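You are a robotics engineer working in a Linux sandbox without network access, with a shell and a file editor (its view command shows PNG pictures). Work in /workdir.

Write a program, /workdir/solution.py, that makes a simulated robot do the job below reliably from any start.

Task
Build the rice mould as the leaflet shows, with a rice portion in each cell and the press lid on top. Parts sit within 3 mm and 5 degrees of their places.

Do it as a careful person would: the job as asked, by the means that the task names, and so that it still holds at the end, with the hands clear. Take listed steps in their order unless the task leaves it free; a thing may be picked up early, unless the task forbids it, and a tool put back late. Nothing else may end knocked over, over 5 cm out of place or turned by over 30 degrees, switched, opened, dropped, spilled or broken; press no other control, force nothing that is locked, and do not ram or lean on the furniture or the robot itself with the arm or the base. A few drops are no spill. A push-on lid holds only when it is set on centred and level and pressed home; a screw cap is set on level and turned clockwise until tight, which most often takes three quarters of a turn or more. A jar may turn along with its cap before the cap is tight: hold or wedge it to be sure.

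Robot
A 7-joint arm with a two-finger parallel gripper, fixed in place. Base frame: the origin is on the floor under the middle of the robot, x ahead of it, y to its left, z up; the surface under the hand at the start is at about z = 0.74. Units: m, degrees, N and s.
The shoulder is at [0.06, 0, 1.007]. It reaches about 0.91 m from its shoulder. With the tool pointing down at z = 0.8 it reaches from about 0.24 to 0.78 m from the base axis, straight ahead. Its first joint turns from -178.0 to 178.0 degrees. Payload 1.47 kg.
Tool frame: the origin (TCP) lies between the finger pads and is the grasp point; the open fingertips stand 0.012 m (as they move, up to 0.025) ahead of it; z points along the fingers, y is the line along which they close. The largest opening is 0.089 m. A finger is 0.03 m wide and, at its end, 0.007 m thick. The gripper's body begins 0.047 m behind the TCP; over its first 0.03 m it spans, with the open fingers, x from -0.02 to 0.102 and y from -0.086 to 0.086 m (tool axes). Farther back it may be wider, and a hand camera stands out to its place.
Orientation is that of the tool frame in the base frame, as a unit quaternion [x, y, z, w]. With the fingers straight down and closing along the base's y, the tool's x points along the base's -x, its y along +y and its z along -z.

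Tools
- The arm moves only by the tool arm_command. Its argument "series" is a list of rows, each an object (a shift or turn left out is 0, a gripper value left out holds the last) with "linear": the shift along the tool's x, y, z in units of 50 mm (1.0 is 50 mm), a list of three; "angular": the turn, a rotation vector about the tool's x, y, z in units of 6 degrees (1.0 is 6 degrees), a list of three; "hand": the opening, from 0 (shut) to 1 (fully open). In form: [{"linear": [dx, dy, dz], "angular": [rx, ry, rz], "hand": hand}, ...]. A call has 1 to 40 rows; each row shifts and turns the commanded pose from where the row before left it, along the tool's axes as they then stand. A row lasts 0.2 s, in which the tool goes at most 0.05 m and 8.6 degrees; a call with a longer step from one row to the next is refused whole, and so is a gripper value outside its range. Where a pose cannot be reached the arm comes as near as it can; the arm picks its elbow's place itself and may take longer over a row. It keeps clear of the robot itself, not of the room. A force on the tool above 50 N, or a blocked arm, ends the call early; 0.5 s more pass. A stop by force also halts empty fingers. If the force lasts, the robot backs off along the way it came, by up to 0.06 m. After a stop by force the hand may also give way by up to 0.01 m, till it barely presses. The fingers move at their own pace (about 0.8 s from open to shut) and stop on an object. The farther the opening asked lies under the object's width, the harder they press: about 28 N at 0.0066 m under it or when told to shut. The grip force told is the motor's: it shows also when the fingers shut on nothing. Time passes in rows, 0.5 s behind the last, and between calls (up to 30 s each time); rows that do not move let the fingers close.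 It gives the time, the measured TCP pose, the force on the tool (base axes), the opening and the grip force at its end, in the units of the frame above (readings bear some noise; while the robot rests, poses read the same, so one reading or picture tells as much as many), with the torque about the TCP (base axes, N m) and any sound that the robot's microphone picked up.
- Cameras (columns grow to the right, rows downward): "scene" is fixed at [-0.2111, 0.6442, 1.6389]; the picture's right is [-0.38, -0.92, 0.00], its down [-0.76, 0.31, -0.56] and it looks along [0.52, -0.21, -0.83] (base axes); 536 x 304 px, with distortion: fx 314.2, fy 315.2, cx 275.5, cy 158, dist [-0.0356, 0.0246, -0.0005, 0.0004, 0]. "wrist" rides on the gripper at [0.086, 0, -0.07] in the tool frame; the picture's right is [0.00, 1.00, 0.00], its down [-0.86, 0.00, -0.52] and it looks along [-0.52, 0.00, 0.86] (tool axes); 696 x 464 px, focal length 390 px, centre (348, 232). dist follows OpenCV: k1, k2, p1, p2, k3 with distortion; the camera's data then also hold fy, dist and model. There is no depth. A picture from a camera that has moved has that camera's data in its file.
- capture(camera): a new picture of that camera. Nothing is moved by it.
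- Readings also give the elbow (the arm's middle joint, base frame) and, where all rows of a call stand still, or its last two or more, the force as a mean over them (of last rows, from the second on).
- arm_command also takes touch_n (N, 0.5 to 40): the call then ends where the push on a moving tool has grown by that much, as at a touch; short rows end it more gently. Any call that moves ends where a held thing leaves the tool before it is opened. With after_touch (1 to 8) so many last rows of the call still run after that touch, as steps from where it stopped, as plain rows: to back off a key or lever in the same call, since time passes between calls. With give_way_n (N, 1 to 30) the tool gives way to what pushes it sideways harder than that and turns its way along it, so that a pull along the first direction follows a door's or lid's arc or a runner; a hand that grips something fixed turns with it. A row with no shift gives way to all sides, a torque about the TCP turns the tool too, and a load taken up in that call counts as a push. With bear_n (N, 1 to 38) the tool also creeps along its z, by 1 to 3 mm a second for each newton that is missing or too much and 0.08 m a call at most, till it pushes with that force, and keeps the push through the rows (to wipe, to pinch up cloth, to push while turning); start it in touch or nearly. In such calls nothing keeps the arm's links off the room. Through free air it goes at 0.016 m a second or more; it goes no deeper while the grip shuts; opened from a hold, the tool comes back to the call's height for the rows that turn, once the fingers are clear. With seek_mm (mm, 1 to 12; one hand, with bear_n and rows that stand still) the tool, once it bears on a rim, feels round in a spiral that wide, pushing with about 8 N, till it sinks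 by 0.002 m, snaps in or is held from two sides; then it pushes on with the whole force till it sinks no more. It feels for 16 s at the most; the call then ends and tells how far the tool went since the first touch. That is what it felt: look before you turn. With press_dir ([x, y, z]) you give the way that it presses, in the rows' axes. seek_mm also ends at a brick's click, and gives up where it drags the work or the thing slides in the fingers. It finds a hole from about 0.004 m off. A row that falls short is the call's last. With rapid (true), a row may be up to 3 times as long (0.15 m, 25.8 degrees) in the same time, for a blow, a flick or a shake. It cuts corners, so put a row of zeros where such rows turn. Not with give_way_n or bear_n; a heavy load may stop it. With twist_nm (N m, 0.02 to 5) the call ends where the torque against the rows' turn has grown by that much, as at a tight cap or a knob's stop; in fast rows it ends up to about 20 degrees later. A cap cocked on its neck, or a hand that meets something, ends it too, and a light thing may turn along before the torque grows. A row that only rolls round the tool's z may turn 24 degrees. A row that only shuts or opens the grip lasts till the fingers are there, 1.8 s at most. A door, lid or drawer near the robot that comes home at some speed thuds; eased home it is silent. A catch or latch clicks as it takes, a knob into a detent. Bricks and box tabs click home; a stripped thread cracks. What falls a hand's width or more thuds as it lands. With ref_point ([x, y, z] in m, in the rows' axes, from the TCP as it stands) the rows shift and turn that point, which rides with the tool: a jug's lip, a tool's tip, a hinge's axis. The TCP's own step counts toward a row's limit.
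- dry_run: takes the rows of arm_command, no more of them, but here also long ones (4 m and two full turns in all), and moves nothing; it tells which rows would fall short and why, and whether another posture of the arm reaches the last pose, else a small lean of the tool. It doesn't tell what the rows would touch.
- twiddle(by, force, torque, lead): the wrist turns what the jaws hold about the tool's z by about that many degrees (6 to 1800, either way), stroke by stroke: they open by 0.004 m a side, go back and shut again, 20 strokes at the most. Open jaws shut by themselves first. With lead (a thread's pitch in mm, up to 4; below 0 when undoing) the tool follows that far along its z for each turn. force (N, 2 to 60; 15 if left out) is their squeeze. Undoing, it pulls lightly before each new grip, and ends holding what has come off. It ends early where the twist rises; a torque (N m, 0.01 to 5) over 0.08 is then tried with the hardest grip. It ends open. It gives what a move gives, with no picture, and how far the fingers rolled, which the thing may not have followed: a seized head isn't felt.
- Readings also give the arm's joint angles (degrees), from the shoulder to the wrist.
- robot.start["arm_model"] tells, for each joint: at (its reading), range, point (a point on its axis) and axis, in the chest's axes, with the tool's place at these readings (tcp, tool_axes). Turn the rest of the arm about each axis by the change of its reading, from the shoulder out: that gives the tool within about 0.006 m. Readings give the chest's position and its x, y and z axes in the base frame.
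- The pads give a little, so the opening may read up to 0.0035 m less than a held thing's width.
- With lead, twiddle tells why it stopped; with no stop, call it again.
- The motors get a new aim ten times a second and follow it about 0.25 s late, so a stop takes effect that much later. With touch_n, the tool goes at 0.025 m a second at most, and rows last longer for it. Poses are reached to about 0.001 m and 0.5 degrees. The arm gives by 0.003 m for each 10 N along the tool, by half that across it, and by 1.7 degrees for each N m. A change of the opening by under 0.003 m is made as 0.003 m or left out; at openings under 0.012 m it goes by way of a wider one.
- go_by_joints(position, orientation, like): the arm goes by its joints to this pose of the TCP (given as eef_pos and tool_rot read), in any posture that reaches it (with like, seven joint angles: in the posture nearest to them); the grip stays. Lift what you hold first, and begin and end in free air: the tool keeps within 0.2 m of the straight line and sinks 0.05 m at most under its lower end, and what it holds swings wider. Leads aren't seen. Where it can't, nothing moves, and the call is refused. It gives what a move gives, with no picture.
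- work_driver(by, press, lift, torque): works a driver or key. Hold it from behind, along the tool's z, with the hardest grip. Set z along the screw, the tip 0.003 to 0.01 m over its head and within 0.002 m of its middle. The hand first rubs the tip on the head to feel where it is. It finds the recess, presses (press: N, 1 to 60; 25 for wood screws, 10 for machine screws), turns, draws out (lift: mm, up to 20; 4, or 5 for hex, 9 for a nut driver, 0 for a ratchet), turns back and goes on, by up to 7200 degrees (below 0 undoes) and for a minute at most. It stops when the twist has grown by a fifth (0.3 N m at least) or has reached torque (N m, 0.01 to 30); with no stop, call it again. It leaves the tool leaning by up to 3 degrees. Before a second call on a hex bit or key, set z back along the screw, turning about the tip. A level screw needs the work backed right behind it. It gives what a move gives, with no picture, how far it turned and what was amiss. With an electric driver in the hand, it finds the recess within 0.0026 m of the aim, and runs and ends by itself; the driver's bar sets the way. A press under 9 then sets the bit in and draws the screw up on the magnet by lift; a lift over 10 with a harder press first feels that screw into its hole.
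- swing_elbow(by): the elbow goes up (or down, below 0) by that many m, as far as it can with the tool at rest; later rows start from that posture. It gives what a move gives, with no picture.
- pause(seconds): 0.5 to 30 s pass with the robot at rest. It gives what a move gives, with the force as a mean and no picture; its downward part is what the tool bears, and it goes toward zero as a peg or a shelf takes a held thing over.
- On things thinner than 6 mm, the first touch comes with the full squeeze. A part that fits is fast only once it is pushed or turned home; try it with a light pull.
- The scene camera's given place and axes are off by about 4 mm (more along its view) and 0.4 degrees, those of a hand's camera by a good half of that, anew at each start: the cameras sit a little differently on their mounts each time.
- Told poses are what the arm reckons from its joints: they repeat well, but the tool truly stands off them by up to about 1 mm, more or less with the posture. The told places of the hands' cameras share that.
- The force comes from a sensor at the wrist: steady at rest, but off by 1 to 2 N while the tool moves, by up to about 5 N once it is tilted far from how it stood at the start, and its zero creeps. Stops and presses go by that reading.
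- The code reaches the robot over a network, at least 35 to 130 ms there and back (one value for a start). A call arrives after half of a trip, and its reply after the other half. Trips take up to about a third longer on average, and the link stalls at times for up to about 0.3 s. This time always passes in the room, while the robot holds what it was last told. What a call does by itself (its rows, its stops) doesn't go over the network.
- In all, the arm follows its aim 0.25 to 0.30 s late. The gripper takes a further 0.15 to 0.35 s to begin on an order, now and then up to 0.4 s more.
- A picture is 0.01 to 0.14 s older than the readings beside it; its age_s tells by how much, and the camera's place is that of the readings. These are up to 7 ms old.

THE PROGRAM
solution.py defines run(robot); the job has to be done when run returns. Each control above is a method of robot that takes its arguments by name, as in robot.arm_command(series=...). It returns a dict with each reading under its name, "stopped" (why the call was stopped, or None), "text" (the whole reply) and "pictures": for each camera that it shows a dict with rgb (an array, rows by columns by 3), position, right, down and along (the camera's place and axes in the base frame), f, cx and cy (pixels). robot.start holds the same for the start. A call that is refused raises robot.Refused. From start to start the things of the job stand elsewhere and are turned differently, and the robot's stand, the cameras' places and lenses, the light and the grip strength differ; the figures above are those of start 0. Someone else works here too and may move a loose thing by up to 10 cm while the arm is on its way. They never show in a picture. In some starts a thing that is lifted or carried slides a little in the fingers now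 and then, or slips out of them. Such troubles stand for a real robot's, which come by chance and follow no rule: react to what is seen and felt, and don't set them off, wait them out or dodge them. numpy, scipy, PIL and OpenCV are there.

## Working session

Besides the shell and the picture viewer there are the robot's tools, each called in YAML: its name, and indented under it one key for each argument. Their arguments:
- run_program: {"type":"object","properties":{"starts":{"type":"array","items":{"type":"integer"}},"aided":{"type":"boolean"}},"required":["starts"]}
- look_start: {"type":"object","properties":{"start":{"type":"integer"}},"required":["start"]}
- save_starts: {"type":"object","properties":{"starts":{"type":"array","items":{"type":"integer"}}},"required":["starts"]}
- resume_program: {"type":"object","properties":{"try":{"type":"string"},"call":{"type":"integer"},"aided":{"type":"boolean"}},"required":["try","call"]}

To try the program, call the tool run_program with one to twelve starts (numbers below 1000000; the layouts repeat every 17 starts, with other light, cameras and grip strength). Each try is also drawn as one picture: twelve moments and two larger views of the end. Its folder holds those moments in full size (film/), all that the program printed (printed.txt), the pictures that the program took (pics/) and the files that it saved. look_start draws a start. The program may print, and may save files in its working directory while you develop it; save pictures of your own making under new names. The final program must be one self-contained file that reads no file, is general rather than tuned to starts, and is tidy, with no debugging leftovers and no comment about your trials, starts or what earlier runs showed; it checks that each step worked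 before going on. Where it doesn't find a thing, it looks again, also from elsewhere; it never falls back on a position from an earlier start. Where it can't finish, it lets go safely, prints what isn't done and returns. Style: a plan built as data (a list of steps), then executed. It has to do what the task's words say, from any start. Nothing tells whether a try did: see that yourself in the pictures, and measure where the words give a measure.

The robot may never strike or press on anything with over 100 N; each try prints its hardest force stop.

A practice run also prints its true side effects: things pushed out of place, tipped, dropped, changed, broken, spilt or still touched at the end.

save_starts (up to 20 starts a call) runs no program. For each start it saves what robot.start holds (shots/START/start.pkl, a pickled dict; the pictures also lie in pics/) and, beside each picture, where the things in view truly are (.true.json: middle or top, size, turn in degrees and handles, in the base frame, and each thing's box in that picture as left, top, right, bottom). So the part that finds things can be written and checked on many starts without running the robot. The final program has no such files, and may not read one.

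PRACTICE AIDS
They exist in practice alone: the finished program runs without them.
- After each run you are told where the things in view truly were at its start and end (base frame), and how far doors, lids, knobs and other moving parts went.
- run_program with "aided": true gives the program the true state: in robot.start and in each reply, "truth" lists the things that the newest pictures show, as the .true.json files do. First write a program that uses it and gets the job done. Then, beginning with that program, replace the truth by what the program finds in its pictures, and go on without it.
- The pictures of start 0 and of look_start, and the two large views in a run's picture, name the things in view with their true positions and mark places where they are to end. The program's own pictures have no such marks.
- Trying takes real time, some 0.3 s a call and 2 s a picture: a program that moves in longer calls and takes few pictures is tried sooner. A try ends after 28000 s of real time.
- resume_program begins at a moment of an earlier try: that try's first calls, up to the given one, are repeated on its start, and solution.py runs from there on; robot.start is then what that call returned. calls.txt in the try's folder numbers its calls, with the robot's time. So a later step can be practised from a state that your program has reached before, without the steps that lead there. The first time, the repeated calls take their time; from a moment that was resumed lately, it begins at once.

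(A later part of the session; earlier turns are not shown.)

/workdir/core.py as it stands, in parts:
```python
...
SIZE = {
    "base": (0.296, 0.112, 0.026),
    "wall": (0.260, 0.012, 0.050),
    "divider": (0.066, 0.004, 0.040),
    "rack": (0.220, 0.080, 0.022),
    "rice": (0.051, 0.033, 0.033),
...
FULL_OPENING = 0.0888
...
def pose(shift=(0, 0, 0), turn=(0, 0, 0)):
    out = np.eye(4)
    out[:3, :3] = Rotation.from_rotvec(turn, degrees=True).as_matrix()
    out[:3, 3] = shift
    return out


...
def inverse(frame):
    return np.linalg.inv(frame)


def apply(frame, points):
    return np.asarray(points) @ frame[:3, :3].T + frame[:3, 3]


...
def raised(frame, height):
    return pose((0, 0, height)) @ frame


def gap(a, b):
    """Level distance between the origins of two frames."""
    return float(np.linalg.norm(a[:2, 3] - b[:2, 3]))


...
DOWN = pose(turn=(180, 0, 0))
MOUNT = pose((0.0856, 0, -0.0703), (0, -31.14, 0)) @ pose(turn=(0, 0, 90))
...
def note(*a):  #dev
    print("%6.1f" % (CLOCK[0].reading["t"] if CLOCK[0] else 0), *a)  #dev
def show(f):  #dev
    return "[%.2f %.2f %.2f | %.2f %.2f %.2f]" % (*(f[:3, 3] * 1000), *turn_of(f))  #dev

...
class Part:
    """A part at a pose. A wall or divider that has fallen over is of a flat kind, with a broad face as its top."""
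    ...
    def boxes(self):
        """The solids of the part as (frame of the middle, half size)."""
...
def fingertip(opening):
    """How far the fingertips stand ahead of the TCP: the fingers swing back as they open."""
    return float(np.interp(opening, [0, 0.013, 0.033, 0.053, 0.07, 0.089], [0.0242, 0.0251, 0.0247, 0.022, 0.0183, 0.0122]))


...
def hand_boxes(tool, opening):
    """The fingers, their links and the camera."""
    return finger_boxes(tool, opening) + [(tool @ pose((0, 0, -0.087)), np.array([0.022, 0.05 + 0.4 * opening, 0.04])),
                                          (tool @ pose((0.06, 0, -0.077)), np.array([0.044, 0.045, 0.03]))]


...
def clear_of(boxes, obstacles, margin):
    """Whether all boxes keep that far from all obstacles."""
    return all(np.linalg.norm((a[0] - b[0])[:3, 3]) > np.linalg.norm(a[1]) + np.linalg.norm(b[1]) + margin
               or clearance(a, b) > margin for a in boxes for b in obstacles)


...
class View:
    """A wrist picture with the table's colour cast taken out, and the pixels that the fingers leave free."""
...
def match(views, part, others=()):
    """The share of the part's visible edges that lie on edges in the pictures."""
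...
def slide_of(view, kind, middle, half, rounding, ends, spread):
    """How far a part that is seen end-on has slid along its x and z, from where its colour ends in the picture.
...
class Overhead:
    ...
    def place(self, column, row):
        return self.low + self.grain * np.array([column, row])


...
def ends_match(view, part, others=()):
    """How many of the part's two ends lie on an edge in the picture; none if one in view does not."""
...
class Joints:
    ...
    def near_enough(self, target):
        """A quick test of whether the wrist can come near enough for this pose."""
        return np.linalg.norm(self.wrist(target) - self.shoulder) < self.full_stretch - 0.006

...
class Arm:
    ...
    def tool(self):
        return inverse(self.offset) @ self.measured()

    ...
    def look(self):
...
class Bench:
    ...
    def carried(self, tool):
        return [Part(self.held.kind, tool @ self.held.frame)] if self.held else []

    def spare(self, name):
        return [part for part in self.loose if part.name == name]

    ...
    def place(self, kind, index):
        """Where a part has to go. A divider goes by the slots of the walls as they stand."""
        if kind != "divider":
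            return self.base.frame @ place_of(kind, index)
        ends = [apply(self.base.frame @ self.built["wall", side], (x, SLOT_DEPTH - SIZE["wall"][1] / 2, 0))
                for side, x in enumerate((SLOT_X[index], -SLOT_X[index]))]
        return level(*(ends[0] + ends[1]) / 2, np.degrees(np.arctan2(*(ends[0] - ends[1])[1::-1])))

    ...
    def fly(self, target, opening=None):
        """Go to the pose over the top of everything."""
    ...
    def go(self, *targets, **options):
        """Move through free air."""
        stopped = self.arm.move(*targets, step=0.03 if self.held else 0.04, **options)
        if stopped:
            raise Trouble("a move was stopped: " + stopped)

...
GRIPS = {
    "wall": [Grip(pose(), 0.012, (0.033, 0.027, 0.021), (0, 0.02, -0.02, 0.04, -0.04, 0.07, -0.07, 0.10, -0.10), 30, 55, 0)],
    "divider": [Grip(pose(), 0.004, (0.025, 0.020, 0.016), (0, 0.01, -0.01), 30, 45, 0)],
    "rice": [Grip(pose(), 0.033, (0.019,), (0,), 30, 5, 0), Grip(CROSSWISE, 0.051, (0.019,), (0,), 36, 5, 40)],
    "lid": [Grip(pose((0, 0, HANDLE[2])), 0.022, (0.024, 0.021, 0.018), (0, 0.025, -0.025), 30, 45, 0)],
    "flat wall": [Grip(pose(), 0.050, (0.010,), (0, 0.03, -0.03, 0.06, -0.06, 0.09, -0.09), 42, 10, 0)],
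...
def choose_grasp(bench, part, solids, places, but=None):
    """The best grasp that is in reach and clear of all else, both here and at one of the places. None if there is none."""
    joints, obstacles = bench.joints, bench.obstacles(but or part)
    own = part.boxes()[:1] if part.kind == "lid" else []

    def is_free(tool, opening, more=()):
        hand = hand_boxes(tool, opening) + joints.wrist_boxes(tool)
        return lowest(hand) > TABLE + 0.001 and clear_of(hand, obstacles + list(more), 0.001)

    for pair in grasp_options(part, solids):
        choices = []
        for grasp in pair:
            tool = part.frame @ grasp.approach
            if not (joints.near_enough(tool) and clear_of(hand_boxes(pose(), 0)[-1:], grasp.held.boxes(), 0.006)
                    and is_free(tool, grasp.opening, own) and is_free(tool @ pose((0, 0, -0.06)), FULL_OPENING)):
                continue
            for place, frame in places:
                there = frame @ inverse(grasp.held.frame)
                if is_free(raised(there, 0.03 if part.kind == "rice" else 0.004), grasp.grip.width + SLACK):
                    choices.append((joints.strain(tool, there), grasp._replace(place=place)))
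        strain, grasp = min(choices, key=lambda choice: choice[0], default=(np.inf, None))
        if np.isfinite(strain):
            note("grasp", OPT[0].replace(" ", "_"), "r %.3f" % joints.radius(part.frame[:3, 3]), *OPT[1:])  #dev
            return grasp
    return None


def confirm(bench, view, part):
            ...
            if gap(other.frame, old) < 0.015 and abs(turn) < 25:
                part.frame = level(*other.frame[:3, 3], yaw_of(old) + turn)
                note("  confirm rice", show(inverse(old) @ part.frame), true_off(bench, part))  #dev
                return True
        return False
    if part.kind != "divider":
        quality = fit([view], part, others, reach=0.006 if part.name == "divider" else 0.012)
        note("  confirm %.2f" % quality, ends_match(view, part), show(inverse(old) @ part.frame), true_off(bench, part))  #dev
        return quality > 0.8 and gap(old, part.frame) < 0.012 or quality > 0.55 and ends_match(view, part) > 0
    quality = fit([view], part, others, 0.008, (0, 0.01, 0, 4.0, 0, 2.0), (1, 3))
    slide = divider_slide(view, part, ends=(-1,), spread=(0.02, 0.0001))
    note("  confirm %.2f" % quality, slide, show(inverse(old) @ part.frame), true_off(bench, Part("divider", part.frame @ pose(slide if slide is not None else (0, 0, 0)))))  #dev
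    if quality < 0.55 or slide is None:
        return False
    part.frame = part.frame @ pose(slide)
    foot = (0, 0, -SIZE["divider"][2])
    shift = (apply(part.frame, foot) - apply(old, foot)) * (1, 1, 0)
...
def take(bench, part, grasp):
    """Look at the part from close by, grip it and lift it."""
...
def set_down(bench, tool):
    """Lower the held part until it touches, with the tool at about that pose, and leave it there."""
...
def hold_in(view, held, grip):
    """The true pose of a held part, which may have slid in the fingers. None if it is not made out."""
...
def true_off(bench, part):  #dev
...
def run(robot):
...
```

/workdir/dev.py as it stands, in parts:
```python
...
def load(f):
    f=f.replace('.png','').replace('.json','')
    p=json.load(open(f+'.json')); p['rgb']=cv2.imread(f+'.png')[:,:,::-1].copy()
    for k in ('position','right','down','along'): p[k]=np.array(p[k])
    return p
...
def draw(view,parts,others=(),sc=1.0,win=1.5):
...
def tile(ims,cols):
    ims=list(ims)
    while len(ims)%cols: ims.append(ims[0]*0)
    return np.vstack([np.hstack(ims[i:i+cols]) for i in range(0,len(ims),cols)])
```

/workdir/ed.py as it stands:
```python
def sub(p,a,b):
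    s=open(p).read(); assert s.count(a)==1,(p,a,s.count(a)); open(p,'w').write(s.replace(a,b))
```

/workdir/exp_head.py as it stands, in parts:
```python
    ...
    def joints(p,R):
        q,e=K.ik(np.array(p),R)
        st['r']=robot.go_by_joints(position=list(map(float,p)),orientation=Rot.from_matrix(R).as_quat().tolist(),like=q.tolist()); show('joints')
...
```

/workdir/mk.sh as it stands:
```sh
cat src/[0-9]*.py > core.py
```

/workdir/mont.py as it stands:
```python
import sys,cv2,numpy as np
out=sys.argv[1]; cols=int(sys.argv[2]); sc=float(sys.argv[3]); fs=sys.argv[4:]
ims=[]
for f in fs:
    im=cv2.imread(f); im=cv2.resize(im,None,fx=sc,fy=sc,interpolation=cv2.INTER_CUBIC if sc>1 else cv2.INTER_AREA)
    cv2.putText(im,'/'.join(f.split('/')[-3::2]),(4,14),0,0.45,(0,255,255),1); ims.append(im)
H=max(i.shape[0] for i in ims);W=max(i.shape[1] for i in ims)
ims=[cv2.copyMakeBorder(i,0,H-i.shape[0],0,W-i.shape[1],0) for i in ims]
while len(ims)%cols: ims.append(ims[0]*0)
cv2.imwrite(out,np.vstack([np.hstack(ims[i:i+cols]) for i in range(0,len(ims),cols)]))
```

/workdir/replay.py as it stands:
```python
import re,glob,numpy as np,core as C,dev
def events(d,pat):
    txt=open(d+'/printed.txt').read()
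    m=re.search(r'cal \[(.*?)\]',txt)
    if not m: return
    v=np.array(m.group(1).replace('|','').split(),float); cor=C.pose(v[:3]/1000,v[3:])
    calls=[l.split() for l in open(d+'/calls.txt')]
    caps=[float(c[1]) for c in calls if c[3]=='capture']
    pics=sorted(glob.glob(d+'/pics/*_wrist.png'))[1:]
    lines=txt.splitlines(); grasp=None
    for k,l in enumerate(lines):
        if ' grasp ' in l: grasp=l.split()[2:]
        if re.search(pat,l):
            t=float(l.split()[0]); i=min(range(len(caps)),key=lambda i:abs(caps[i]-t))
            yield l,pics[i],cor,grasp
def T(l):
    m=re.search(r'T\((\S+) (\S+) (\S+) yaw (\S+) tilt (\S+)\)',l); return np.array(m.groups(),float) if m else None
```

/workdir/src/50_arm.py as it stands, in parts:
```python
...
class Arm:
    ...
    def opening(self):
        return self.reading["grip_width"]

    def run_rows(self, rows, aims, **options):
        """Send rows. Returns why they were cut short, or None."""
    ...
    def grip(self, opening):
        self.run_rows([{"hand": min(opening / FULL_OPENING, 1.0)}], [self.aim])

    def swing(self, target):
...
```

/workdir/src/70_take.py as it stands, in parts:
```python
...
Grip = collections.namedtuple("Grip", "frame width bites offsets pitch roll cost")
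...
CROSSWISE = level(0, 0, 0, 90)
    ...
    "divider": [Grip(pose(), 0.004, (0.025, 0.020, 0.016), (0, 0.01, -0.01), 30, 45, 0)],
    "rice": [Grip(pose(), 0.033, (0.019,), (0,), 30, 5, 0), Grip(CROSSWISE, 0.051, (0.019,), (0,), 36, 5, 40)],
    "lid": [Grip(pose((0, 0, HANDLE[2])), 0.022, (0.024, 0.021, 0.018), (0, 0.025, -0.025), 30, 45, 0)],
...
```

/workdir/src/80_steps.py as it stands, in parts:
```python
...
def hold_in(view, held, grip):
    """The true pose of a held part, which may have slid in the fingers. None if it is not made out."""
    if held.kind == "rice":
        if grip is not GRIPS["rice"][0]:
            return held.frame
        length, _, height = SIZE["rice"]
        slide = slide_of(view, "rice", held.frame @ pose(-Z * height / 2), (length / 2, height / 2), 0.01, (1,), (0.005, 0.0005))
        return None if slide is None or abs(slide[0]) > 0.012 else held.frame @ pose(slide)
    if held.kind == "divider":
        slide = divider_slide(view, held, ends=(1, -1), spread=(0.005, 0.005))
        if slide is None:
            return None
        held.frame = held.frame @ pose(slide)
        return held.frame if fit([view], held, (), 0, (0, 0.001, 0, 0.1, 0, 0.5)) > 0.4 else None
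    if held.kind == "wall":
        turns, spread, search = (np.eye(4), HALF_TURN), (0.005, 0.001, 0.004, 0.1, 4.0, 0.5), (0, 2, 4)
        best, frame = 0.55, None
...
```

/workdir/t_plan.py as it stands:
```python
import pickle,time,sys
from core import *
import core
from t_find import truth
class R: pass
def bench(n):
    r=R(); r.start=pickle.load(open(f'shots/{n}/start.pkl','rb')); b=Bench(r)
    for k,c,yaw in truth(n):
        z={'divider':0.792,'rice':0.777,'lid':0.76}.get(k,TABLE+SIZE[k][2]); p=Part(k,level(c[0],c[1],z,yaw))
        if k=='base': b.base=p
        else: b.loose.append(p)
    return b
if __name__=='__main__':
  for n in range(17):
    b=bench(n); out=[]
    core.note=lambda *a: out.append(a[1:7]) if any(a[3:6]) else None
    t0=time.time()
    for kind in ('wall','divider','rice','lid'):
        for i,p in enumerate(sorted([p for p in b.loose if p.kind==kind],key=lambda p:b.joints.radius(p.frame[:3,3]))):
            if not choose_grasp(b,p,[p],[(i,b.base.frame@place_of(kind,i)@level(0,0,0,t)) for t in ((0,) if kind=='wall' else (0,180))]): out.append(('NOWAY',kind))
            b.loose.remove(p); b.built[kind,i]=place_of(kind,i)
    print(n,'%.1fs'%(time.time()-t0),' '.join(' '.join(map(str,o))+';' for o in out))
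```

```bash
cd /workdir && sed -n 50,75p runs/017_start40/printed.txt | cut -c1-200; echo; grep -B5 -A12 "SWING STOPPED" runs/017_start60/printed.txt | cut -c1-260;  grep -B5 -A9 "LOST wall" runs/017_start60/printed.txt | cut -c1-220; cat > t_w.py <<'E'
import numpy as np,cv2,core as C,dev,replay,glob,re
ims=[]
for l,p,cor,g in list(replay.events('runs/017_start40',r'inhand 0.012'))[2:4]:
    v=C.View(dev.load(p),cor,0.012); along,pitch,roll,bite=map(float,g[3:7])
    tips=C.fingertip(.012)*np.cos(np.radians(pitch))+.015*abs(np.sin(np.radians(pitch))); kept=bite*np.cos(np.radians(roll))-.012*abs(np.sin(np.radians(roll)))
    f=min((v.tool@C.inverse(C.pose((along,0,tips-kept))@C.pose(turn=(0,pitch,0))@C.DOWN@t) for t in (np.eye(4),C.HALF_TURN)),key=C.lean_of)
    a=C.Part('wall',f); print(C.match([v],a)); ims.append(dev.draw(v,[a]))
    r=C.hold_in(v,a,C.GRIPS['wall'][0]); print(C.show(C.inverse(f)@r)); ims.append(dev.draw(v,[C.Part('wall',r)]))
cv2.imwrite('v/a.png',dev.tile(ims,2))
E
python3 t_w.py
```

```text
 162.6 TROUBLE the wall does not go in
 177.3 grasp wall r 0.475 0 0 0 0.033 0.012
 183.2   confirm 0.97 0 [12.46 -1.05 0.00 | 0.00 0.00 0.07] T(-0.5 0.3 0.0 yaw 0 tilt 0)
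 183.2   TRUTH [('wall', [0.545, 0.021, 0.791], -22.0, 0), ('wall', [0.547, 0.059, 0.781], -22.0, 0)]
 265.2 SWING REFUSED
 276.2 survey {'wall': []}
wall 2: the wall is not where it was
 276.2 TROUBLE the wall is not where it was
 358.6 SWING REFUSED
 370.6 survey {'wall': []}
wall 2: no wall can be found and taken
 370.6 TROUBLE no wall can be found and taken
 469.7 survey {'wall': []}
wall 2: no wall can be found and taken
 469.7 TROUBLE no wall can be found and taken
 565.7 survey {'wall': []}
wall 2: no wall can be found and taken
 565.7 TROUBLE no wall can be found and taken
 656.7 SWING REFUSED
 668.5 survey {'wall': []}
wall 2: no wall can be found and taken
 668.5 TROUBLE no wall can be found and taken
Not done: wall 2, divider 1, divider 6, divider 3, divider 4, divider 2, divider 5, rice portion 1, rice portion 2, rice portion 3, rice portion 4, rice portion 5, press lid
END                                                                                                                                                                                                     

 446.6   placed T(-0.4 -0.4 -0.5 yaw 1 tilt 0)
 446.6 == rice portion 5
 446.6 grasp rice r 0.699 0 0 0 0.019 0.033
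 453.8   confirm rice [3.34 -0.56 0.00 | 0.00 0.00 -2.42] T(0.4 -1.5 0.0 yaw -3 tilt 0)
 459.4   grip 0.032 3.7 [0.0, 0.2, 0.4] [-0.70 0.10 0.58 | -0.10 -0.23 -0.12]
 465.6 SWING STOPPED [0.6537, -0.0882, 0.8742] []
rice portion 5: a move was stopped: the held thing left the tool; the commanded pose is now the measured one
 465.6 TROUBLE a move was stopped: the held thing left the tool; the commanded pose i
 465.6 LOST rice [653.82 -88.57 868.52 | 0.18 -1.24 176.79]
 470.9 survey {'rice': [0.88]}
 470.9   TRUTH [('tion', [0.654, -0.139, 0.782], -101.0, 0), ('tion', [0.663, -0.094, 0.782], -99.0, 0), ('tion', [0.68, -0.004, 0.782], -99.0, 0), ('tion', [0.671, -0.049, 0.782], -100.0, 0), ('tion', [0.632, -0.217, 0.756], -91.0, 0)]
 470.9 grasp rice r 0.614 0 -12 0 0.019 0.051
 475.9   confirm rice [-1.05 -0.77 0.00 | 0.00 0.00 -5.43] T(3.2 -0.7 -4.0 yaw -2 tilt 0)
 481.2   grip 0.0493 7.7 [-0.8, 0.3, 0.8] [0.14 -0.01 -0.41 | -0.10 0.01 0.26]
 482.2 STOPPED stopped in row 1: the held thing left the tool; the commanded pose is now the measured one [0.6347, -0.217, 0.8133] 0.048
rice portion 5: a move was stopped: stopped in row 1: the held thing left the tool; the commanded pose is now the measured one
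 482.2 TROUBLE a move was stopped: stopped in row 1: the held thing left the tool; th
 482.2 LOST rice [634.84 -217.47 807.43 | 0.33 -0.15 -179.65]
  68.7   confirm 1.00 1 [0.20 -0.62 0.00 | 0.00 0.00 0.02] T(1.2 0.0 0.0 yaw -1 tilt 0)
  74.5   grip 0.012 27.8 [0.5, 0.6, -0.4] [0.48 0.60 0.45 | 0.15 0.04 -0.01]
  77.1 STOPPED stopped in row 4: the held thing left the tool; the commanded pose is now the measured one [0.7886, 0.2851, 0.8844] 0.0
wall 1: a move was stopped: stopped in row 4: the held thing left the tool; the commanded pose is now the measured one
  77.1 TROUBLE a move was stopped: stopped in row 4: the held thing left the tool; th
  77.1 LOST wall [788.49 284.71 887.06 | -4.37 -2.95 68.54]
  85.0 survey {'wall': [1.0, 1.0]}
  85.0   TRUTH [('wall', [0.893, 0.226, 0.765], -88.0, 0), ('wall', [0.822, 0.284, 0.765], 66.0, 0)]
  85.0 grasp wall r 0.812 -0.07 -12 -5 0.033 0.012
  93.2   confirm 1.00 1 [0.42 -0.23 0.00 | 0.00 0.00 0.02] T(0.4 -0.4 0.0 yaw -0 tilt 0)
  99.7   grip 0.012 27.7 [-0.8, 0.2, 0.1] [-0.40 -0.70 0.40 | -0.32 0.17 -0.16]
 108.2   inhand 0.012 28.4 T(0.3 0.3 0.7 yaw -0 tilt 0)
 108.2   hold quality 1.00
 108.2   held [0.61 0.23 1.00 | 0.00 1.41 0.32] T(0.4 0.0 -0.3 yaw -0 tilt 0)
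 108.2   track [0.99] [-0.00 -0.40 0.00 | 0.00 0.00 -0.01]
0.12297333072155353
   0.0   hold quality 0.80
[-7.21 0.60 0.87 | 0.00 0.03 -0.11]
0.24546315463320295
   0.0   hold quality 0.81
[-5.60 0.54 1.12 | -0.00 -0.09 -0.15]
```

View /workdir/v/a.png

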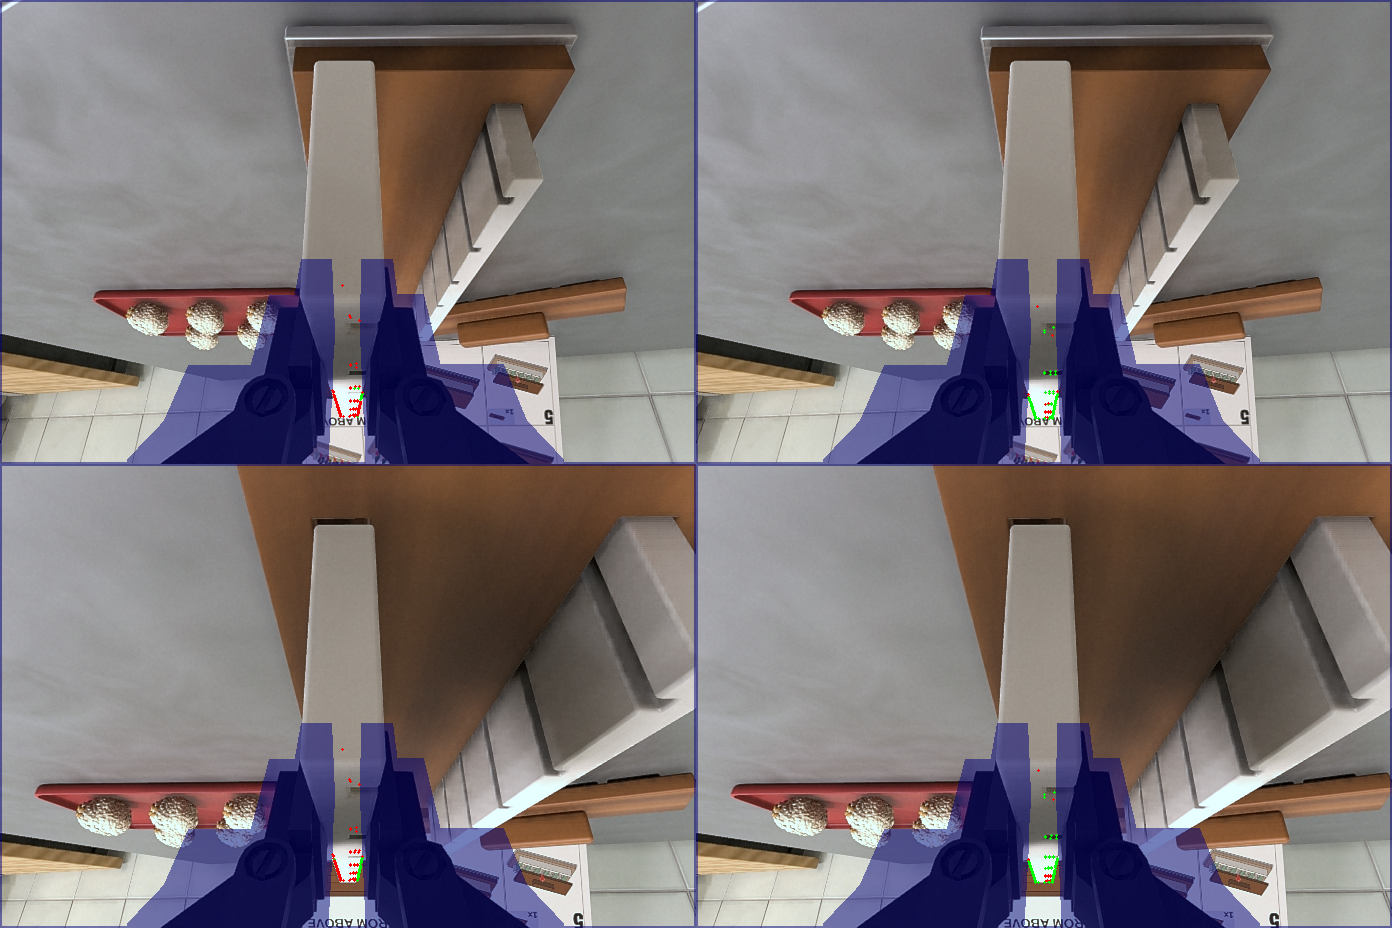

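```bash
cd /workdir && grep -A18 "482.2 LOST" runs/017_start60/printed.txt | cut -c1-260; cat > t_w.py <<'E'
import replay,subprocess
fs=[p for l,p,cor,g in replay.events('runs/017_start60',r'confirm rice|survey')][-4:]
subprocess.run(['python3','mont.py','v/a.png','2','1']+fs)
E
python3 t_w.py
```

```text
 482.2 LOST rice [634.84 -217.47 807.43 | 0.33 -0.15 -179.65]
 488.5 survey {'rice': [0.99]}
 488.5   TRUTH [('tion', [0.654, -0.139, 0.782], -101.0, 0), ('tion', [0.663, -0.094, 0.782], -99.0, 0), ('tion', [0.68, -0.004, 0.782], -99.0, 0), ('tion', [0.671, -0.049, 0.782], -100.0, 0), ('tion', [0.633, -0.216, 0.756], -91.0, 0)]
 488.5 grasp rice r 0.616 0 -6 0 0.019 0.051
 493.4   confirm rice [-1.21 -0.64 0.00 | 0.00 0.00 -3.65] T(4.0 -1.7 -4.0 yaw -1 tilt 0)
 499.5 STOPPED stopped in row 1: the held thing left the tool; the commanded pose is now the measured one [0.6373, -0.2181, 0.7817] 0.0485
 499.5   grip 0.0485 20.5 [-0.9, 0.0, 1.6] [0.86 -0.44 -0.42 | 0.01 0.16 0.13]
 508.2   inhand 0.0493 5.3 T(0.3 -0.8 -4.2 yaw 0 tilt 0)
 508.2   held [0.00 0.00 0.00 | 0.00 -0.00 0.00] T(0.3 -0.8 -4.2 yaw 0 tilt 0)
 508.2   track [1.   0.98 1.  ] [0.01 -0.29 0.00 | 0.00 0.00 0.01] [-0.12 0.28 0.00 | 0.00 0.00 0.01] [0.14 -0.87 0.00 | 0.00 0.00 0.01]
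 515.4   track [1. 1. 1.] [-0.25 -0.09 0.00 | 0.00 0.00 -0.01] [-0.40 0.47 0.00 | 0.00 0.00 -0.02] [-0.11 -0.66 0.00 | 0.00 0.00 0.00]
 515.4   check rice 0.998939
 515.4   placed T(-0.1 0.6 -0.5 yaw 0 tilt 0)
 515.4 == press lid
 515.4 grasp lid r 0.804 0 0 -20 0.021 0.022
 523.6   confirm 0.92 2 [-1.05 0.47 0.00 | 0.00 0.00 -0.08] T(0.0 -0.1 0.0 yaw -1 tilt 0)
 530.2   grip 0.0248 27.5 [-1.6, 0.4, 4.0] [-0.55 -1.76 -4.73 | -0.20 -0.02 0.05]
 541.6   inhand 0.022 27.5 T(-2.0 -0.7 0.1 yaw 0 tilt 1)
 541.6   hold quality 0.94
```

View /workdir/v/a.png

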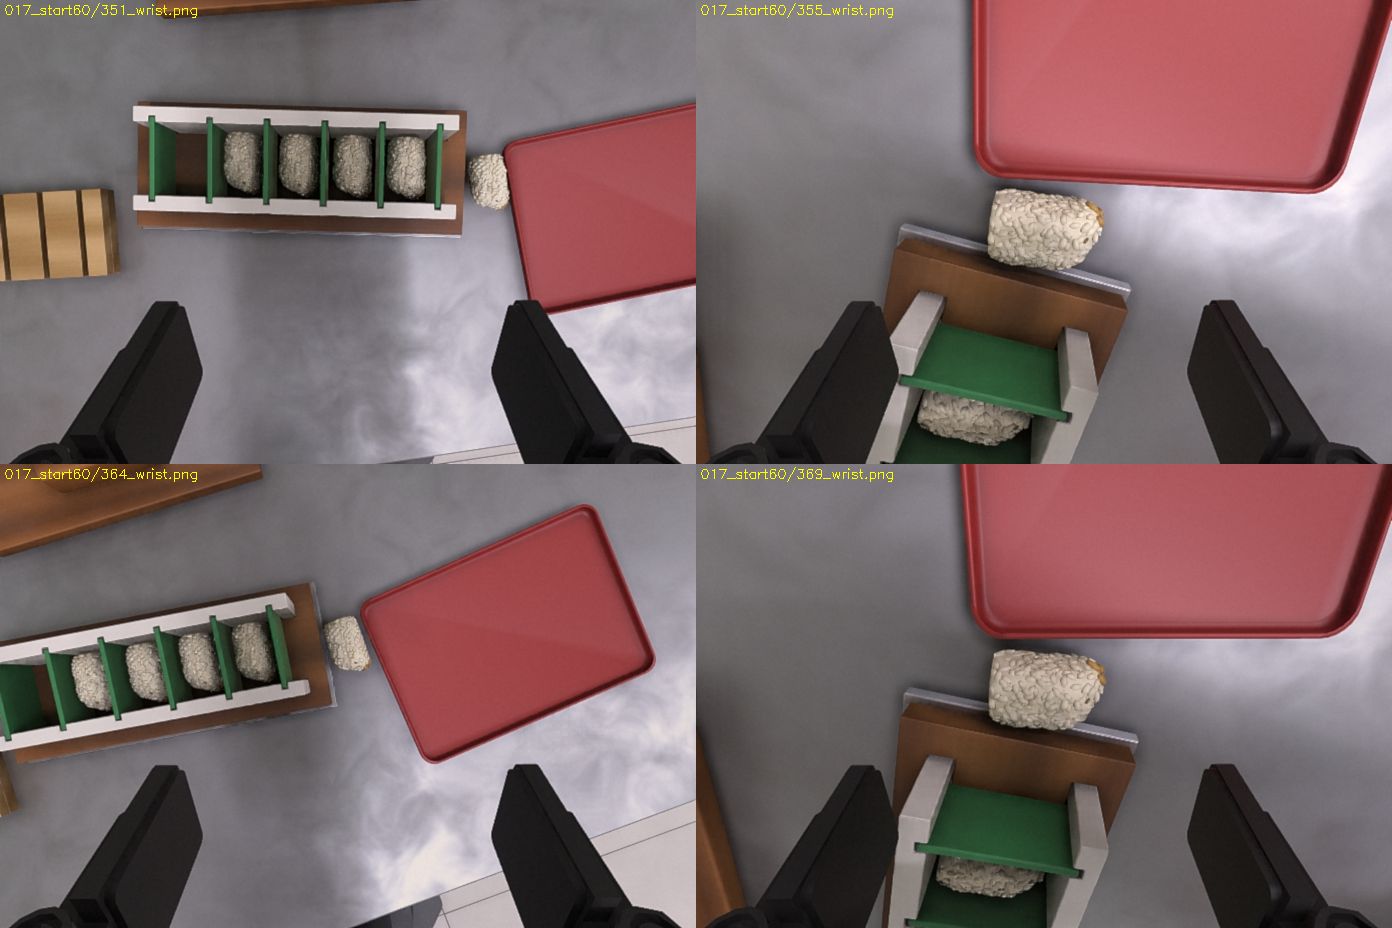

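```bash
cd /workdir && python3 - <<'E'
from ed import sub
sub('src/70_take.py','''            if not (joints.near_enough(tool) and clear_of(hand_boxes(pose(), 0)[-1:], grasp.held.boxes(), 0.006)
                    and is_free''','''            overlooks = (inverse(grasp.held.frame) @ MOUNT)[2, 3] > (0.04 if grasp.held.kind in ("wall", "lid") else 0.02)
            if not (overlooks and joints.near_enough(tool) and clear_of(hand_boxes(pose(), 0)[-1:], grasp.held.boxes(), 0.006)
                    and is_free''')
sub('src/70_take.py','return quality > 0.8 and gap(old, part.frame) < 0.012 or quality > 0.55 and ends_match(view, part) > 0','return quality > (0.55 if ends_match(view, part) else 0.8)')
E
sh mk.sh; OMP_NUM_THREADS=1 python3 t_plan.py | cut -c1-150
cat > x_cross.py <<'E'

def experiment(bench):
    global RICE_SQUEEZE
    arm = bench.arm
    cross = GRIPS["rice"][1]
    for part, (squeeze, bite) in zip(list(bench.spare("rice")), ((0.0005, 0.024), (0.0015, 0.024), (0.0025, 0.024), (0.0015, 0.019), (0.001, 0.028))):
        RICE_SQUEEZE = squeeze
        GRIPS["rice"] = [cross._replace(bites=(bite,))]
        note("== squeeze", squeeze, bite)
        try:
            take(bench, part, choose_grasp(bench, part, [part], [(0, bench.place("rice", 0))]))
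            note("lifted", arm.opening, arm.reading["grasp_force"])
            bench.fly(raised(bench.place("rice", 2) @ inverse(bench.held.frame), 0.1))
            v = arm.look()
            note("carried", arm.opening, arm.reading["grasp_force"], true_off(bench, bench.carried(v.tool)[0]))
            bench.loose.append(set_down(bench, bench.taken_at))
        except Trouble as t:
            note("TROUBLE", t)
            bench.held = None
            bench.go(raised(arm.goal, 0.05), opening=FULL_OPENING, rest=4)
PLAN = PLAN[:2] + [("x", experiment, ())]
E
cat core.py x_cross.py > solution.py
```

```text
0 0.5s wall r 0.762 0 12 5 0.033; rice r 0.724 0 -6 0 0.019; rice r 0.734 0 0 -5 0.019;
1 0.5s 
2 0.5s wall r 0.783 0 6 15 0.033;
3 0.5s wall r 0.738 0 12 0 0.033;
4 0.5s wall r 0.722 0 6 0 0.033;
5 0.5s 
6 0.8s wall r 0.772 0 0 -15 0.033; wall r 0.869 0.07 30 10 0.033; lid r 0.729 0 0 5 0.024;
7 0.5s lid r 0.746 0 -6 -5 0.024;
8 0.5s 
9 0.8s wall r 0.806 0 -30 -5 0.033; wall r 0.863 0 6 40 0.033; lid r 0.803 0 0 20 0.021;
10 0.5s wall r 0.724 0 6 0 0.033; rice r 0.742 0 -12 0 0.019; rice r 0.757 0 -18 0 0.019; lid r 0.766 0 0 15 0.024;
11 0.4s rice r 0.747 0 -12 0 0.019;
12 0.4s 
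13 0.4s wall r 0.785 0 0 20 0.033;
14 0.4s 
15 0.4s wall r 0.798 0 6 20 0.033; lid r 0.719 0 -6 0 0.024;
16 0.4s lid r 0.724 0 6 0 0.024;
```

run_program:
  starts: [52,56,63]
  aided: true

```text
start 52: the program ran to its end; ended at 158 s after 103 calls; force stops 0; side effects: none; picture: runs/018_start52/film.png
truly, at the start (base frame, m): mould base middle [0.38, 0.035, 0.753], turned -142.0 degrees; slotted wall middle [0.673, 0.37, 0.765], turned -74.0 degrees; slotted wall middle [0.585, 0.39, 0.765], turned 95.0 degrees; divider middle [0.407, 0.403, 0.772], turned -84.0 degrees; divider middle [0.411, 0.367, 0.772], turned -84.0 degrees; divider middle [0.415, 0.332, 0.772], turned -84.0 degrees; divider middle [0.419, 0.296, 0.772], turned -84.0 degrees; divider middle [0.423, 0.26, 0.772], turned -84.0 degrees; divider middle [0.427, 0.224, 0.772], turned -84.0 degrees; rice portion middle [0.587, -0.19, 0.76], turned -124.0 degrees; rice portion middle [0.547, -0.248, 0.76], turned -124.0 degrees; rice portion middle [0.508, -0.305, 0.76], turned -124.0 degrees; rice portion middle [0.635, -0.265, 0.76], turned -124.0 degrees; rice portion middle [0.596, -0.322, 0.76], turned -124.0 degrees; press lid middle [0.628, 0.047, 0.764], turned -104.0 degrees; red tray middle [0.581, -0.271, 0.745], turned -124.0 degrees
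truly, at the end (base frame, m): mould base middle [0.38, 0.035, 0.753], turned -142.0 degrees; slotted wall middle [0.673, 0.37, 0.765], turned -74.0 degrees; slotted wall middle [0.585, 0.39, 0.765], turned 95.0 degrees; divider middle [0.407, 0.403, 0.772], turned -84.0 degrees; divider middle [0.411, 0.367, 0.772], turned -84.0 degrees; divider middle [0.415, 0.332, 0.772], turned -84.0 degrees; divider middle [0.419, 0.296, 0.772], turned -84.0 degrees; divider middle [0.423, 0.26, 0.772], turned -84.0 degrees; divider middle [0.427, 0.224, 0.772], turned -84.0 degrees; rice portion middle [0.589, -0.19, 0.76], turned -122.0 degrees; rice portion middle [0.55, -0.249, 0.76], turned -120.0 degrees; rice portion middle [0.512, -0.307, 0.76], turned -121.0 degrees; rice portion middle [0.638, -0.264, 0.76], turned -120.0 degrees; rice portion middle [0.599, -0.324, 0.76], turned -120.0 degrees; press lid middle [0.628, 0.047, 0.764], turned -104.0 degrees; red tray middle [0.582, -0.271, 0.745], turned -124.0 degrees

start 56: the program ran to its end; ended at 102 s after 66 calls; force stops 0; side effects: none; picture: runs/018_start56/film.png
truly, at the start (base frame, m): mould base middle [0.46, 0.059, 0.753], turned -94.0 degrees; slotted wall middle [0.593, 0.335, 0.765], turned -87.0 degrees; slotted wall middle [0.659, 0.336, 0.765], turned 76.0 degrees; divider middle [0.348, 0.458, 0.772], turned -82.0 degrees; divider middle [0.353, 0.422, 0.772], turned -82.0 degrees; divider middle [0.358, 0.386, 0.772], turned -82.0 degrees; divider middle [0.363, 0.351, 0.772], turned -82.0 degrees; divider middle [0.368, 0.315, 0.772], turned -82.0 degrees; divider middle [0.373, 0.279, 0.772], turned -82.0 degrees; rice portion middle [0.389, -0.196,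 0.76], turned -87.0 degrees; rice portion middle [0.393, -0.266, 0.76], turned -87.0 degrees; rice portion middle [0.396, -0.336, 0.76], turned -87.0 degrees; rice portion middle [0.473, -0.227, 0.76], turned -87.0 degrees; rice portion middle [0.476, -0.297, 0.76], turned -87.0 degrees; press lid middle [0.616, -0.055, 0.764], turned -79.0 degrees; divider rack middle [0.36, 0.369, 0.751], turned -82.0 degrees
truly, at the end (base frame, m): mould base middle [0.46, 0.059, 0.753], turned -94.0 degrees; slotted wall middle [0.593, 0.335, 0.765], turned -87.0 degrees; slotted wall middle [0.659, 0.336, 0.765], turned 76.0 degrees; divider middle [0.348, 0.458, 0.772], turned -82.0 degrees; divider middle [0.353, 0.422, 0.772], turned -82.0 degrees; divider middle [0.358, 0.386, 0.772], turned -82.0 degrees; divider middle [0.363, 0.351, 0.772], turned -82.0 degrees; divider middle [0.368, 0.315, 0.772], turned -82.0 degrees; divider middle [0.373, 0.279, 0.772], turned -82.0 degrees; rice portion middle [0.393, -0.194, 0.76], turned -85.0 degrees; rice portion middle [0.395, -0.265, 0.76], turned -85.0 degrees; rice portion middle [0.396, -0.336, 0.76], turned -87.0 degrees; rice portion middle [0.476, -0.226, 0.76], turned -84.0 degrees; rice portion middle [0.478, -0.296, 0.76], turned -85.0 degrees; press lid middle [0.616, -0.055, 0.764], turned -79.0 degrees; red tray middle [0.434, -0.264, 0.745], turned -87.0 degrees

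start 63: the program ran to its end; ended at 136 s after 92 calls; force stops 0; side effects: none; picture: runs/018_start63/film.png
truly, at the start (base frame, m): mould base middle [0.513, 0.063, 0.753], turned -95.0 degrees; slotted wall middle [0.637, 0.331, 0.765], turned -97.0 degrees; slotted wall middle [0.585, 0.365, 0.765], turned 90.0 degrees; divider middle [0.396, 0.43, 0.772], turned -57.0 degrees; divider middle [0.416, 0.4, 0.772], turned -57.0 degrees; divider middle [0.436, 0.37, 0.772], turned -57.0 degrees; divider middle [0.456, 0.34, 0.772], turned -57.0 degrees; divider middle [0.476, 0.31, 0.772], turned -57.0 degrees; divider middle [0.495, 0.28, 0.772], turned -57.0 degrees; rice portion middle [0.463, -0.183, 0.76], turned -83.0 degrees; rice portion middle [0.472, -0.252, 0.76], turned -83.0 degrees; rice portion middle [0.481, -0.322, 0.76], turned -83.0 degrees; rice portion middle [0.548, -0.207, 0.76], turned -83.0 degrees; rice portion middle [0.557, -0.276, 0.76], turned -83.0 degrees; press lid middle [0.71, -0.03, 0.764], turned 90.0 degrees; divider rack middle [0.446, 0.355, 0.751], turned -57.0 degrees
truly, at the end (base frame, m): mould base middle [0.513, 0.063, 0.753], turned -95.0 degrees; slotted wall middle [0.637, 0.331, 0.765], turned -97.0 degrees; slotted wall middle [0.585, 0.365, 0.765], turned 90.0 degrees; divider middle [0.396, 0.43, 0.772], turned -57.0 degrees; divider middle [0.416, 0.4, 0.772], turned -57.0 degrees; divider middle [0.436, 0.37, 0.772], turned -57.0 degrees; divider middle [0.456, 0.34, 0.772], turned -57.0 degrees; divider middle [0.476, 0.31, 0.772], turned -57.0 degrees; divider middle [0.495, 0.28, 0.772], turned -57.0 degrees; rice portion middle [0.467, -0.182, 0.76], turned -78.0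 degrees; rice portion middle [0.474, -0.251, 0.76], turned -80.0 degrees; rice portion middle [0.483, -0.32, 0.76], turned -81.0 degrees; rice portion middle [0.554, -0.207, 0.76], turned -79.0 degrees; rice portion middle [0.56, -0.275, 0.76], turned -80.0 degrees; press lid middle [0.71, -0.03, 0.764], turned 90.0 degrees; red tray middle [0.512, -0.247, 0.745], turned -83.0 degrees
```

```bash
cd /workdir && for d in runs/018*; do echo $d; grep -E "squeeze|grip|lifted|carried|TROUBLE|STOPPED" $d/printed.txt | cut -c8-60 | tr '\n' '|' | sed 's/== /\n/g'; echo; done
```

```text
runs/018_start52

squeeze 0.0005 0.024|STOPPED stopped in row 1: the held thing left the too|  grip 0.0536 0.2 [0.4, 0.1, 0.0] [0.07 -0.37 0.26 | |lifted 0.0512 1.3|carried 0.0512 1.6 T(0.3 -5.5 0.5 yaw -3 tilt 0)|
squeeze 0.0015 0.024|  grip 0.0508 4.8 [0.1, -0.2, 0.3] [-0.24 -0.31 -0.31|lifted 0.0508 4.3|carried 0.0508 3.9 T(0.1 -3.9 0.6 yaw -4 tilt 1)|
squeeze 0.0025 0.024|  grip 0.0496 4.2 [0.2, -0.1, 0.3] [0.15 -0.28 -0.13 |lifted 0.0496 4.0|carried 0.0496 3.8 T(-0.0 -4.5 0.2 yaw -1 tilt 0)|
squeeze 0.0015 0.019|STOPPED stopped in row 1: the held thing left the too|  grip 0.0588 0.1 [0.0, -0.2, 0.2] [-0.48 0.16 -0.83 |TROUBLE the rice is not in the fingers|
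squeeze 0.001 0.028|  grip 0.0512 2.2 [-0.5, 0.2, 2.4] [-0.34 -0.17 -0.84|lifted 0.0508 1.4|carried 0.0508 1.4 T(0.3 -5.1 -0.6 yaw -3 tilt 0)|
runs/018_start56

squeeze 0.0005 0.024|  grip 0.0512 0.2 [-0.4, -0.1, 0.4] [-0.12 -0.32 -0.3|TROUBLE the rice is not in the fingers|
squeeze 0.0015 0.024|  grip 0.0476 20.6 [-0.4, 0.2, 1.8] [-0.15 -0.45 -0.9|STOPPED stopped in row 1: the held thing left the too|TROUBLE a move was stopped: stopped in row 1: the hel|
squeeze 0.0025 0.024|  grip 0.0492 4.9 [0.1, 0.1, 0.7] [-0.20 -0.12 -0.53 |STOPPED stopped in row 1: the held thing left the too|TROUBLE a move was stopped: stopped in row 1: the hel|
squeeze 0.0015 0.019|  grip 0.0504 1.7 [-0.2, 0.1, 0.7] [-0.11 0.04 0.07 ||lifted 0.0504 2.0|carried 0.0504 2.5 T(-1.0 -0.1 0.4 yaw -1 tilt 0)|
runs/018_start63

squeeze 0.0005 0.024|  grip 0.0512 0.8 [0.1, 0.0, 0.3] [0.22 0.43 -0.44 | |TROUBLE the rice is not in the fingers|
squeeze 0.0015 0.024|  grip 0.0476 22.4 [0.2, -0.3, 1.6] [-0.15 0.09 -0.24|STOPPED stopped in row 1: the held thing left the too|TROUBLE a move was stopped: stopped in row 1: the hel|
squeeze 0.0025 0.024|  grip 0.05 2.9 [-0.3, -0.2, 1.0] [0.35 -0.04 -0.53 ||lifted 0.05 3.6|carried 0.05 2.7 T(-0.2 -0.6 -1.9 yaw 1 tilt 0)|
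squeeze 0.0015 0.019|  grip 0.0504 2.1 [0.3, -0.1, 0.7] [0.60 -0.06 0.05 ||lifted 0.0504 1.6|carried 0.0504 1.9 T(0.1 -0.9 -3.0 yaw 1 tilt 0)|
squeeze 0.001 0.028|  grip 0.0504 1.0 [0.1, -0.2, 0.8] [0.12 0.27 -0.17 ||lifted 0.0504 1.6|carried 0.0504 1.1 T(-0.0 0.2 0.1 yaw -0 tilt 0)|
```

```bash
cd /workdir && python3 - <<'E'
from ed import sub
sub('src/80_steps.py','''        if grip is not GRIPS["rice"][0]:
            return held.frame
        length, _, height = SIZE["rice"]
        slide = slide_of(view, "rice", held.frame @ pose(-Z * height / 2), (length / 2, height / 2), 0.01, (1,), (0.005, 0.0005))
        return None if slide is None or abs(slide[0]) > 0.012 else held.frame @ pose(slide)
''','''        length, width, height = SIZE["rice"]
        span, rounding = (length, 0.01) if grip.width == width else (width, width / 2)
        middle = held.frame @ grip.frame @ pose(-Z * height / 2)
        slide = slide_of(view, "rice", middle, (span / 2, height / 2), rounding, (1,), (0.005, 0.0005))
        return None if slide is None or abs(slide[0]) > 0.012 else held.frame @ pose(apply(grip.frame, slide))
''')
sub('src/70_take.py','Grip(CROSSWISE, 0.051, (0.019,), (0,), 36, 5, 40)','Grip(CROSSWISE, 0.051, (0.023, 0.019), (0,), 36, 5, 40)')
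sub('src/50_arm.py','''        self.run_rows([{"hand": min(opening / FULL_OPENING, 1.0)}], [self.aim])
''','''        """Drive the fingers to that opening. A finger that nudges the part first may cut the order short."""
        for _ in range(3):
            if not self.run_rows([{"hand": min(opening / FULL_OPENING, 1.0)}], [self.aim]):
                return
''')
E
sh mk.sh; cat > t_w.py <<'E'
import numpy as np,cv2,core as C,dev,replay,glob,re
ims=[]
for d in sorted(glob.glob('runs/018*')):
  for l,p,cor,g in replay.events(d,r'carried'):
    v=C.View(dev.load(p),cor,0.05); along,pitch,roll,bite=map(float,g[3:7]); G=C.GRIPS['rice'][1]
    tips=C.fingertip(.051)*np.cos(np.radians(pitch))+.015*abs(np.sin(np.radians(pitch))); kept=bite*np.cos(np.radians(roll))-.051*abs(np.sin(np.radians(roll)))
    f=min((v.tool@C.inverse(G.frame@C.pose((along,0,tips-kept))@C.pose(turn=(0,pitch,0))@C.DOWN@t) for t in (np.eye(4),C.HALF_TURN)),key=C.lean_of)
    r=C.hold_in(v,C.Part('rice',f),G); print(d[-2:],pitch,roll,r is not None and C.show(C.inverse(f)@r),replay.T(l)); ims.append(dev.draw(v,[],sc=0.6))
cv2.imwrite('v/a.png',dev.tile(ims,4))
E
python3 t_w.py
```

```text
52 0.0 0.0 False [ 0.3 -5.5  0.5 -3.   0. ]
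52 0.0 0.0 False [ 0.1 -3.9  0.6 -4.   1. ]
52 0.0 0.0 False [-0.  -4.5  0.2 -1.   0. ]
52 0.0 0.0 False [ 0.3 -5.1 -0.6 -3.   0. ]
56 0.0 0.0 False [-1.  -0.1  0.4 -1.   0. ]
63 0.0 0.0 False [-0.2 -0.6 -1.9  1.   0. ]
63 0.0 0.0 False [ 0.1 -0.9 -3.   1.   0. ]
63 0.0 0.0 False [-0.   0.2  0.1 -0.   0. ]
```

View /workdir/v/a.png

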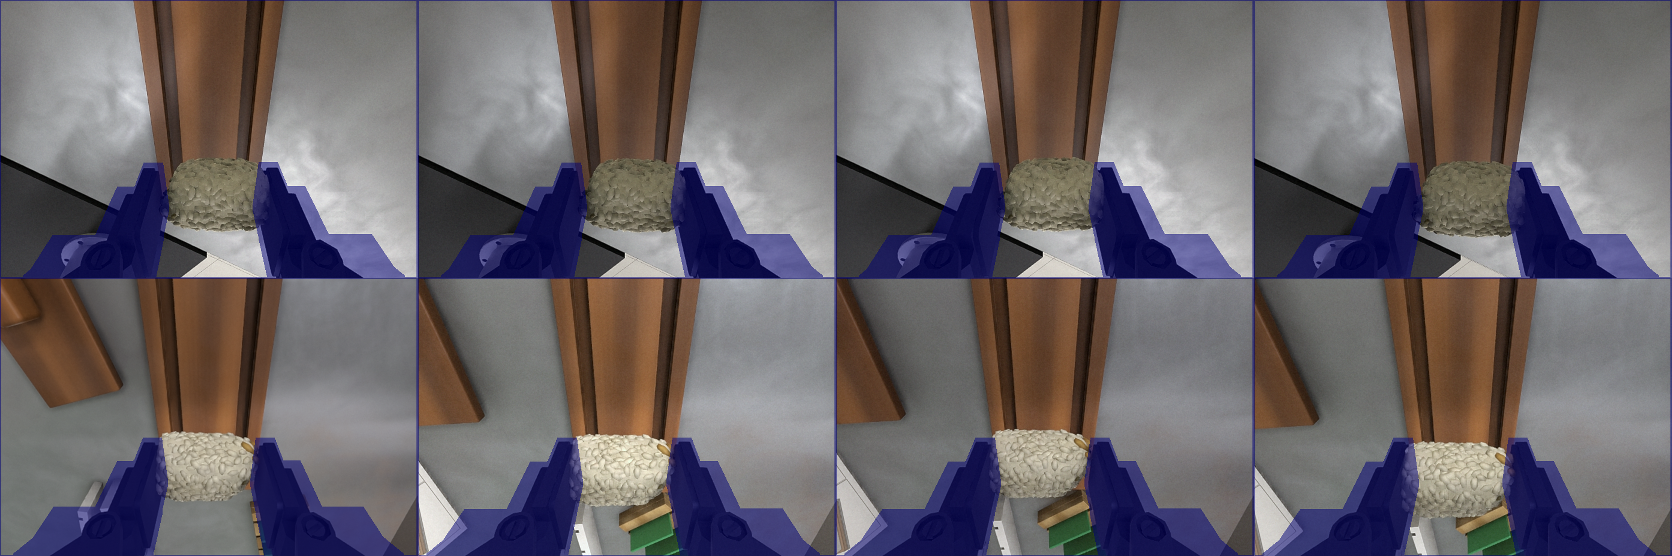

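```bash
cd /workdir && sed -i 's/else (width, width \/ 2)/else (width, 0.015)/' src/80_steps.py && sh mk.sh && python3 t_w.py; cat > t_w2.py <<'E'
import replay,subprocess
fs=[p for l,p,cor,g in replay.events('runs/018_start52',r'confirm rice')][:4]
subprocess.run(['python3','mont.py','v/a.png','2','1']+fs)
E
python3 t_w2.py; grep confirm runs/018*/printed.txt | cut -c1-140
```

```text
52 0.0 0.0 [0.00 3.03 -0.03 | 0.00 0.00 -0.00] [ 0.3 -5.5  0.5 -3.   0. ]
52 0.0 0.0 [0.00 4.13 -0.04 | -0.00 -0.00 -0.00] [ 0.1 -3.9  0.6 -4.   1. ]
52 0.0 0.0 [0.00 3.03 -0.03 | -0.00 0.00 -0.00] [-0.  -4.5  0.2 -1.   0. ]
52 0.0 0.0 [0.00 4.22 -0.04 | 0.00 -0.00 -0.00] [ 0.3 -5.1 -0.6 -3.   0. ]
56 0.0 0.0 [-0.00 0.53 -0.00 | -0.00 0.00 -0.00] [-1.  -0.1  0.4 -1.   0. ]
63 0.0 0.0 [0.00 3.00 -0.03 | -0.00 0.00 0.00] [-0.2 -0.6 -1.9  1.   0. ]
63 0.0 0.0 [-0.00 2.40 -0.02 | 0.00 -0.00 -0.00] [ 0.1 -0.9 -3.   1.   0. ]
63 0.0 0.0 [0.00 1.12 -0.01 | -0.00 0.00 -0.00] [-0.   0.2  0.1 -0.   0. ]
runs/018_start52/printed.txt:  43.4   confirm rice [-0.29 3.43 0.00 | 0.00 0.00 0.61] T(2.8 -4.3 0.0 yaw -5 tilt 0)
runs/018_start52/printed.txt:  68.6   confirm rice [0.14 2.68 0.00 | 0.00 0.00 2.62] T(2.0 -3.7 0.0 yaw -6 tilt 0)
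runs/018_start52/printed.txt:  96.0   confirm rice [0.08 3.06 0.00 | 0.00 0.00 -1.80] T(2.6 -4.2 0.0 yaw -3 tilt 0)
runs/018_start52/printed.txt: 123.5   confirm rice [1.03 2.76 0.00 | 0.00 0.00 -0.58] T(2.7 -3.8 0.0 yaw -5 tilt 0)
runs/018_start52/printed.txt: 134.8   confirm rice [0.87 3.14 0.00 | 0.00 0.00 0.20] T(2.4 -4.3 0.0 yaw -5 tilt 0)
runs/018_start56/printed.txt:  43.6   confirm rice [-1.76 -0.87 0.00 | 0.00 0.00 -2.72] T(1.7 0.6 0.0 yaw -2 tilt 0)
runs/018_start56/printed.txt:  53.8   confirm rice [-2.25 -1.27 0.00 | 0.00 0.00 -4.08] T(1.9 0.7 0.0 yaw -2 tilt 0)
runs/018_start56/printed.txt:  65.5   confirm rice [-2.79 -0.84 0.00 | 0.00 0.00 -1.19] T(2.5 1.2 0.0 yaw -2 tilt 0)
runs/018_start56/printed.txt:  77.0   confirm rice [-2.92 -0.95 0.00 | 0.00 0.00 -1.12] T(1.8 1.1 0.0 yaw -2 tilt 0)
runs/018_start63/printed.txt:  41.4   confirm rice [-1.30 -2.27 0.00 | 0.00 0.00 -5.03] T(2.7 0.5 0.0 yaw -3 tilt 0)
runs/018_start63/printed.txt:  52.0   confirm rice [-2.40 -1.80 0.00 | 0.00 0.00 -1.00] T(2.6 0.7 0.0 yaw -3 tilt 0)
runs/018_start63/printed.txt:  63.7   confirm rice [-1.87 -2.76 0.00 | 0.00 0.00 -4.82] T(2.6 0.1 0.0 yaw -3 tilt 0)
runs/018_start63/printed.txt:  88.5   confirm rice [-2.41 -2.20 0.00 | 0.00 0.00 -1.03] T(2.3 0.4 0.0 yaw -3 tilt 0)
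runs/018_start63/printed.txt: 113.4   confirm rice [-1.97 -2.41 0.00 | 0.00 0.00 -2.86] T(2.3 1.0 0.0 yaw -3 tilt 0)
```

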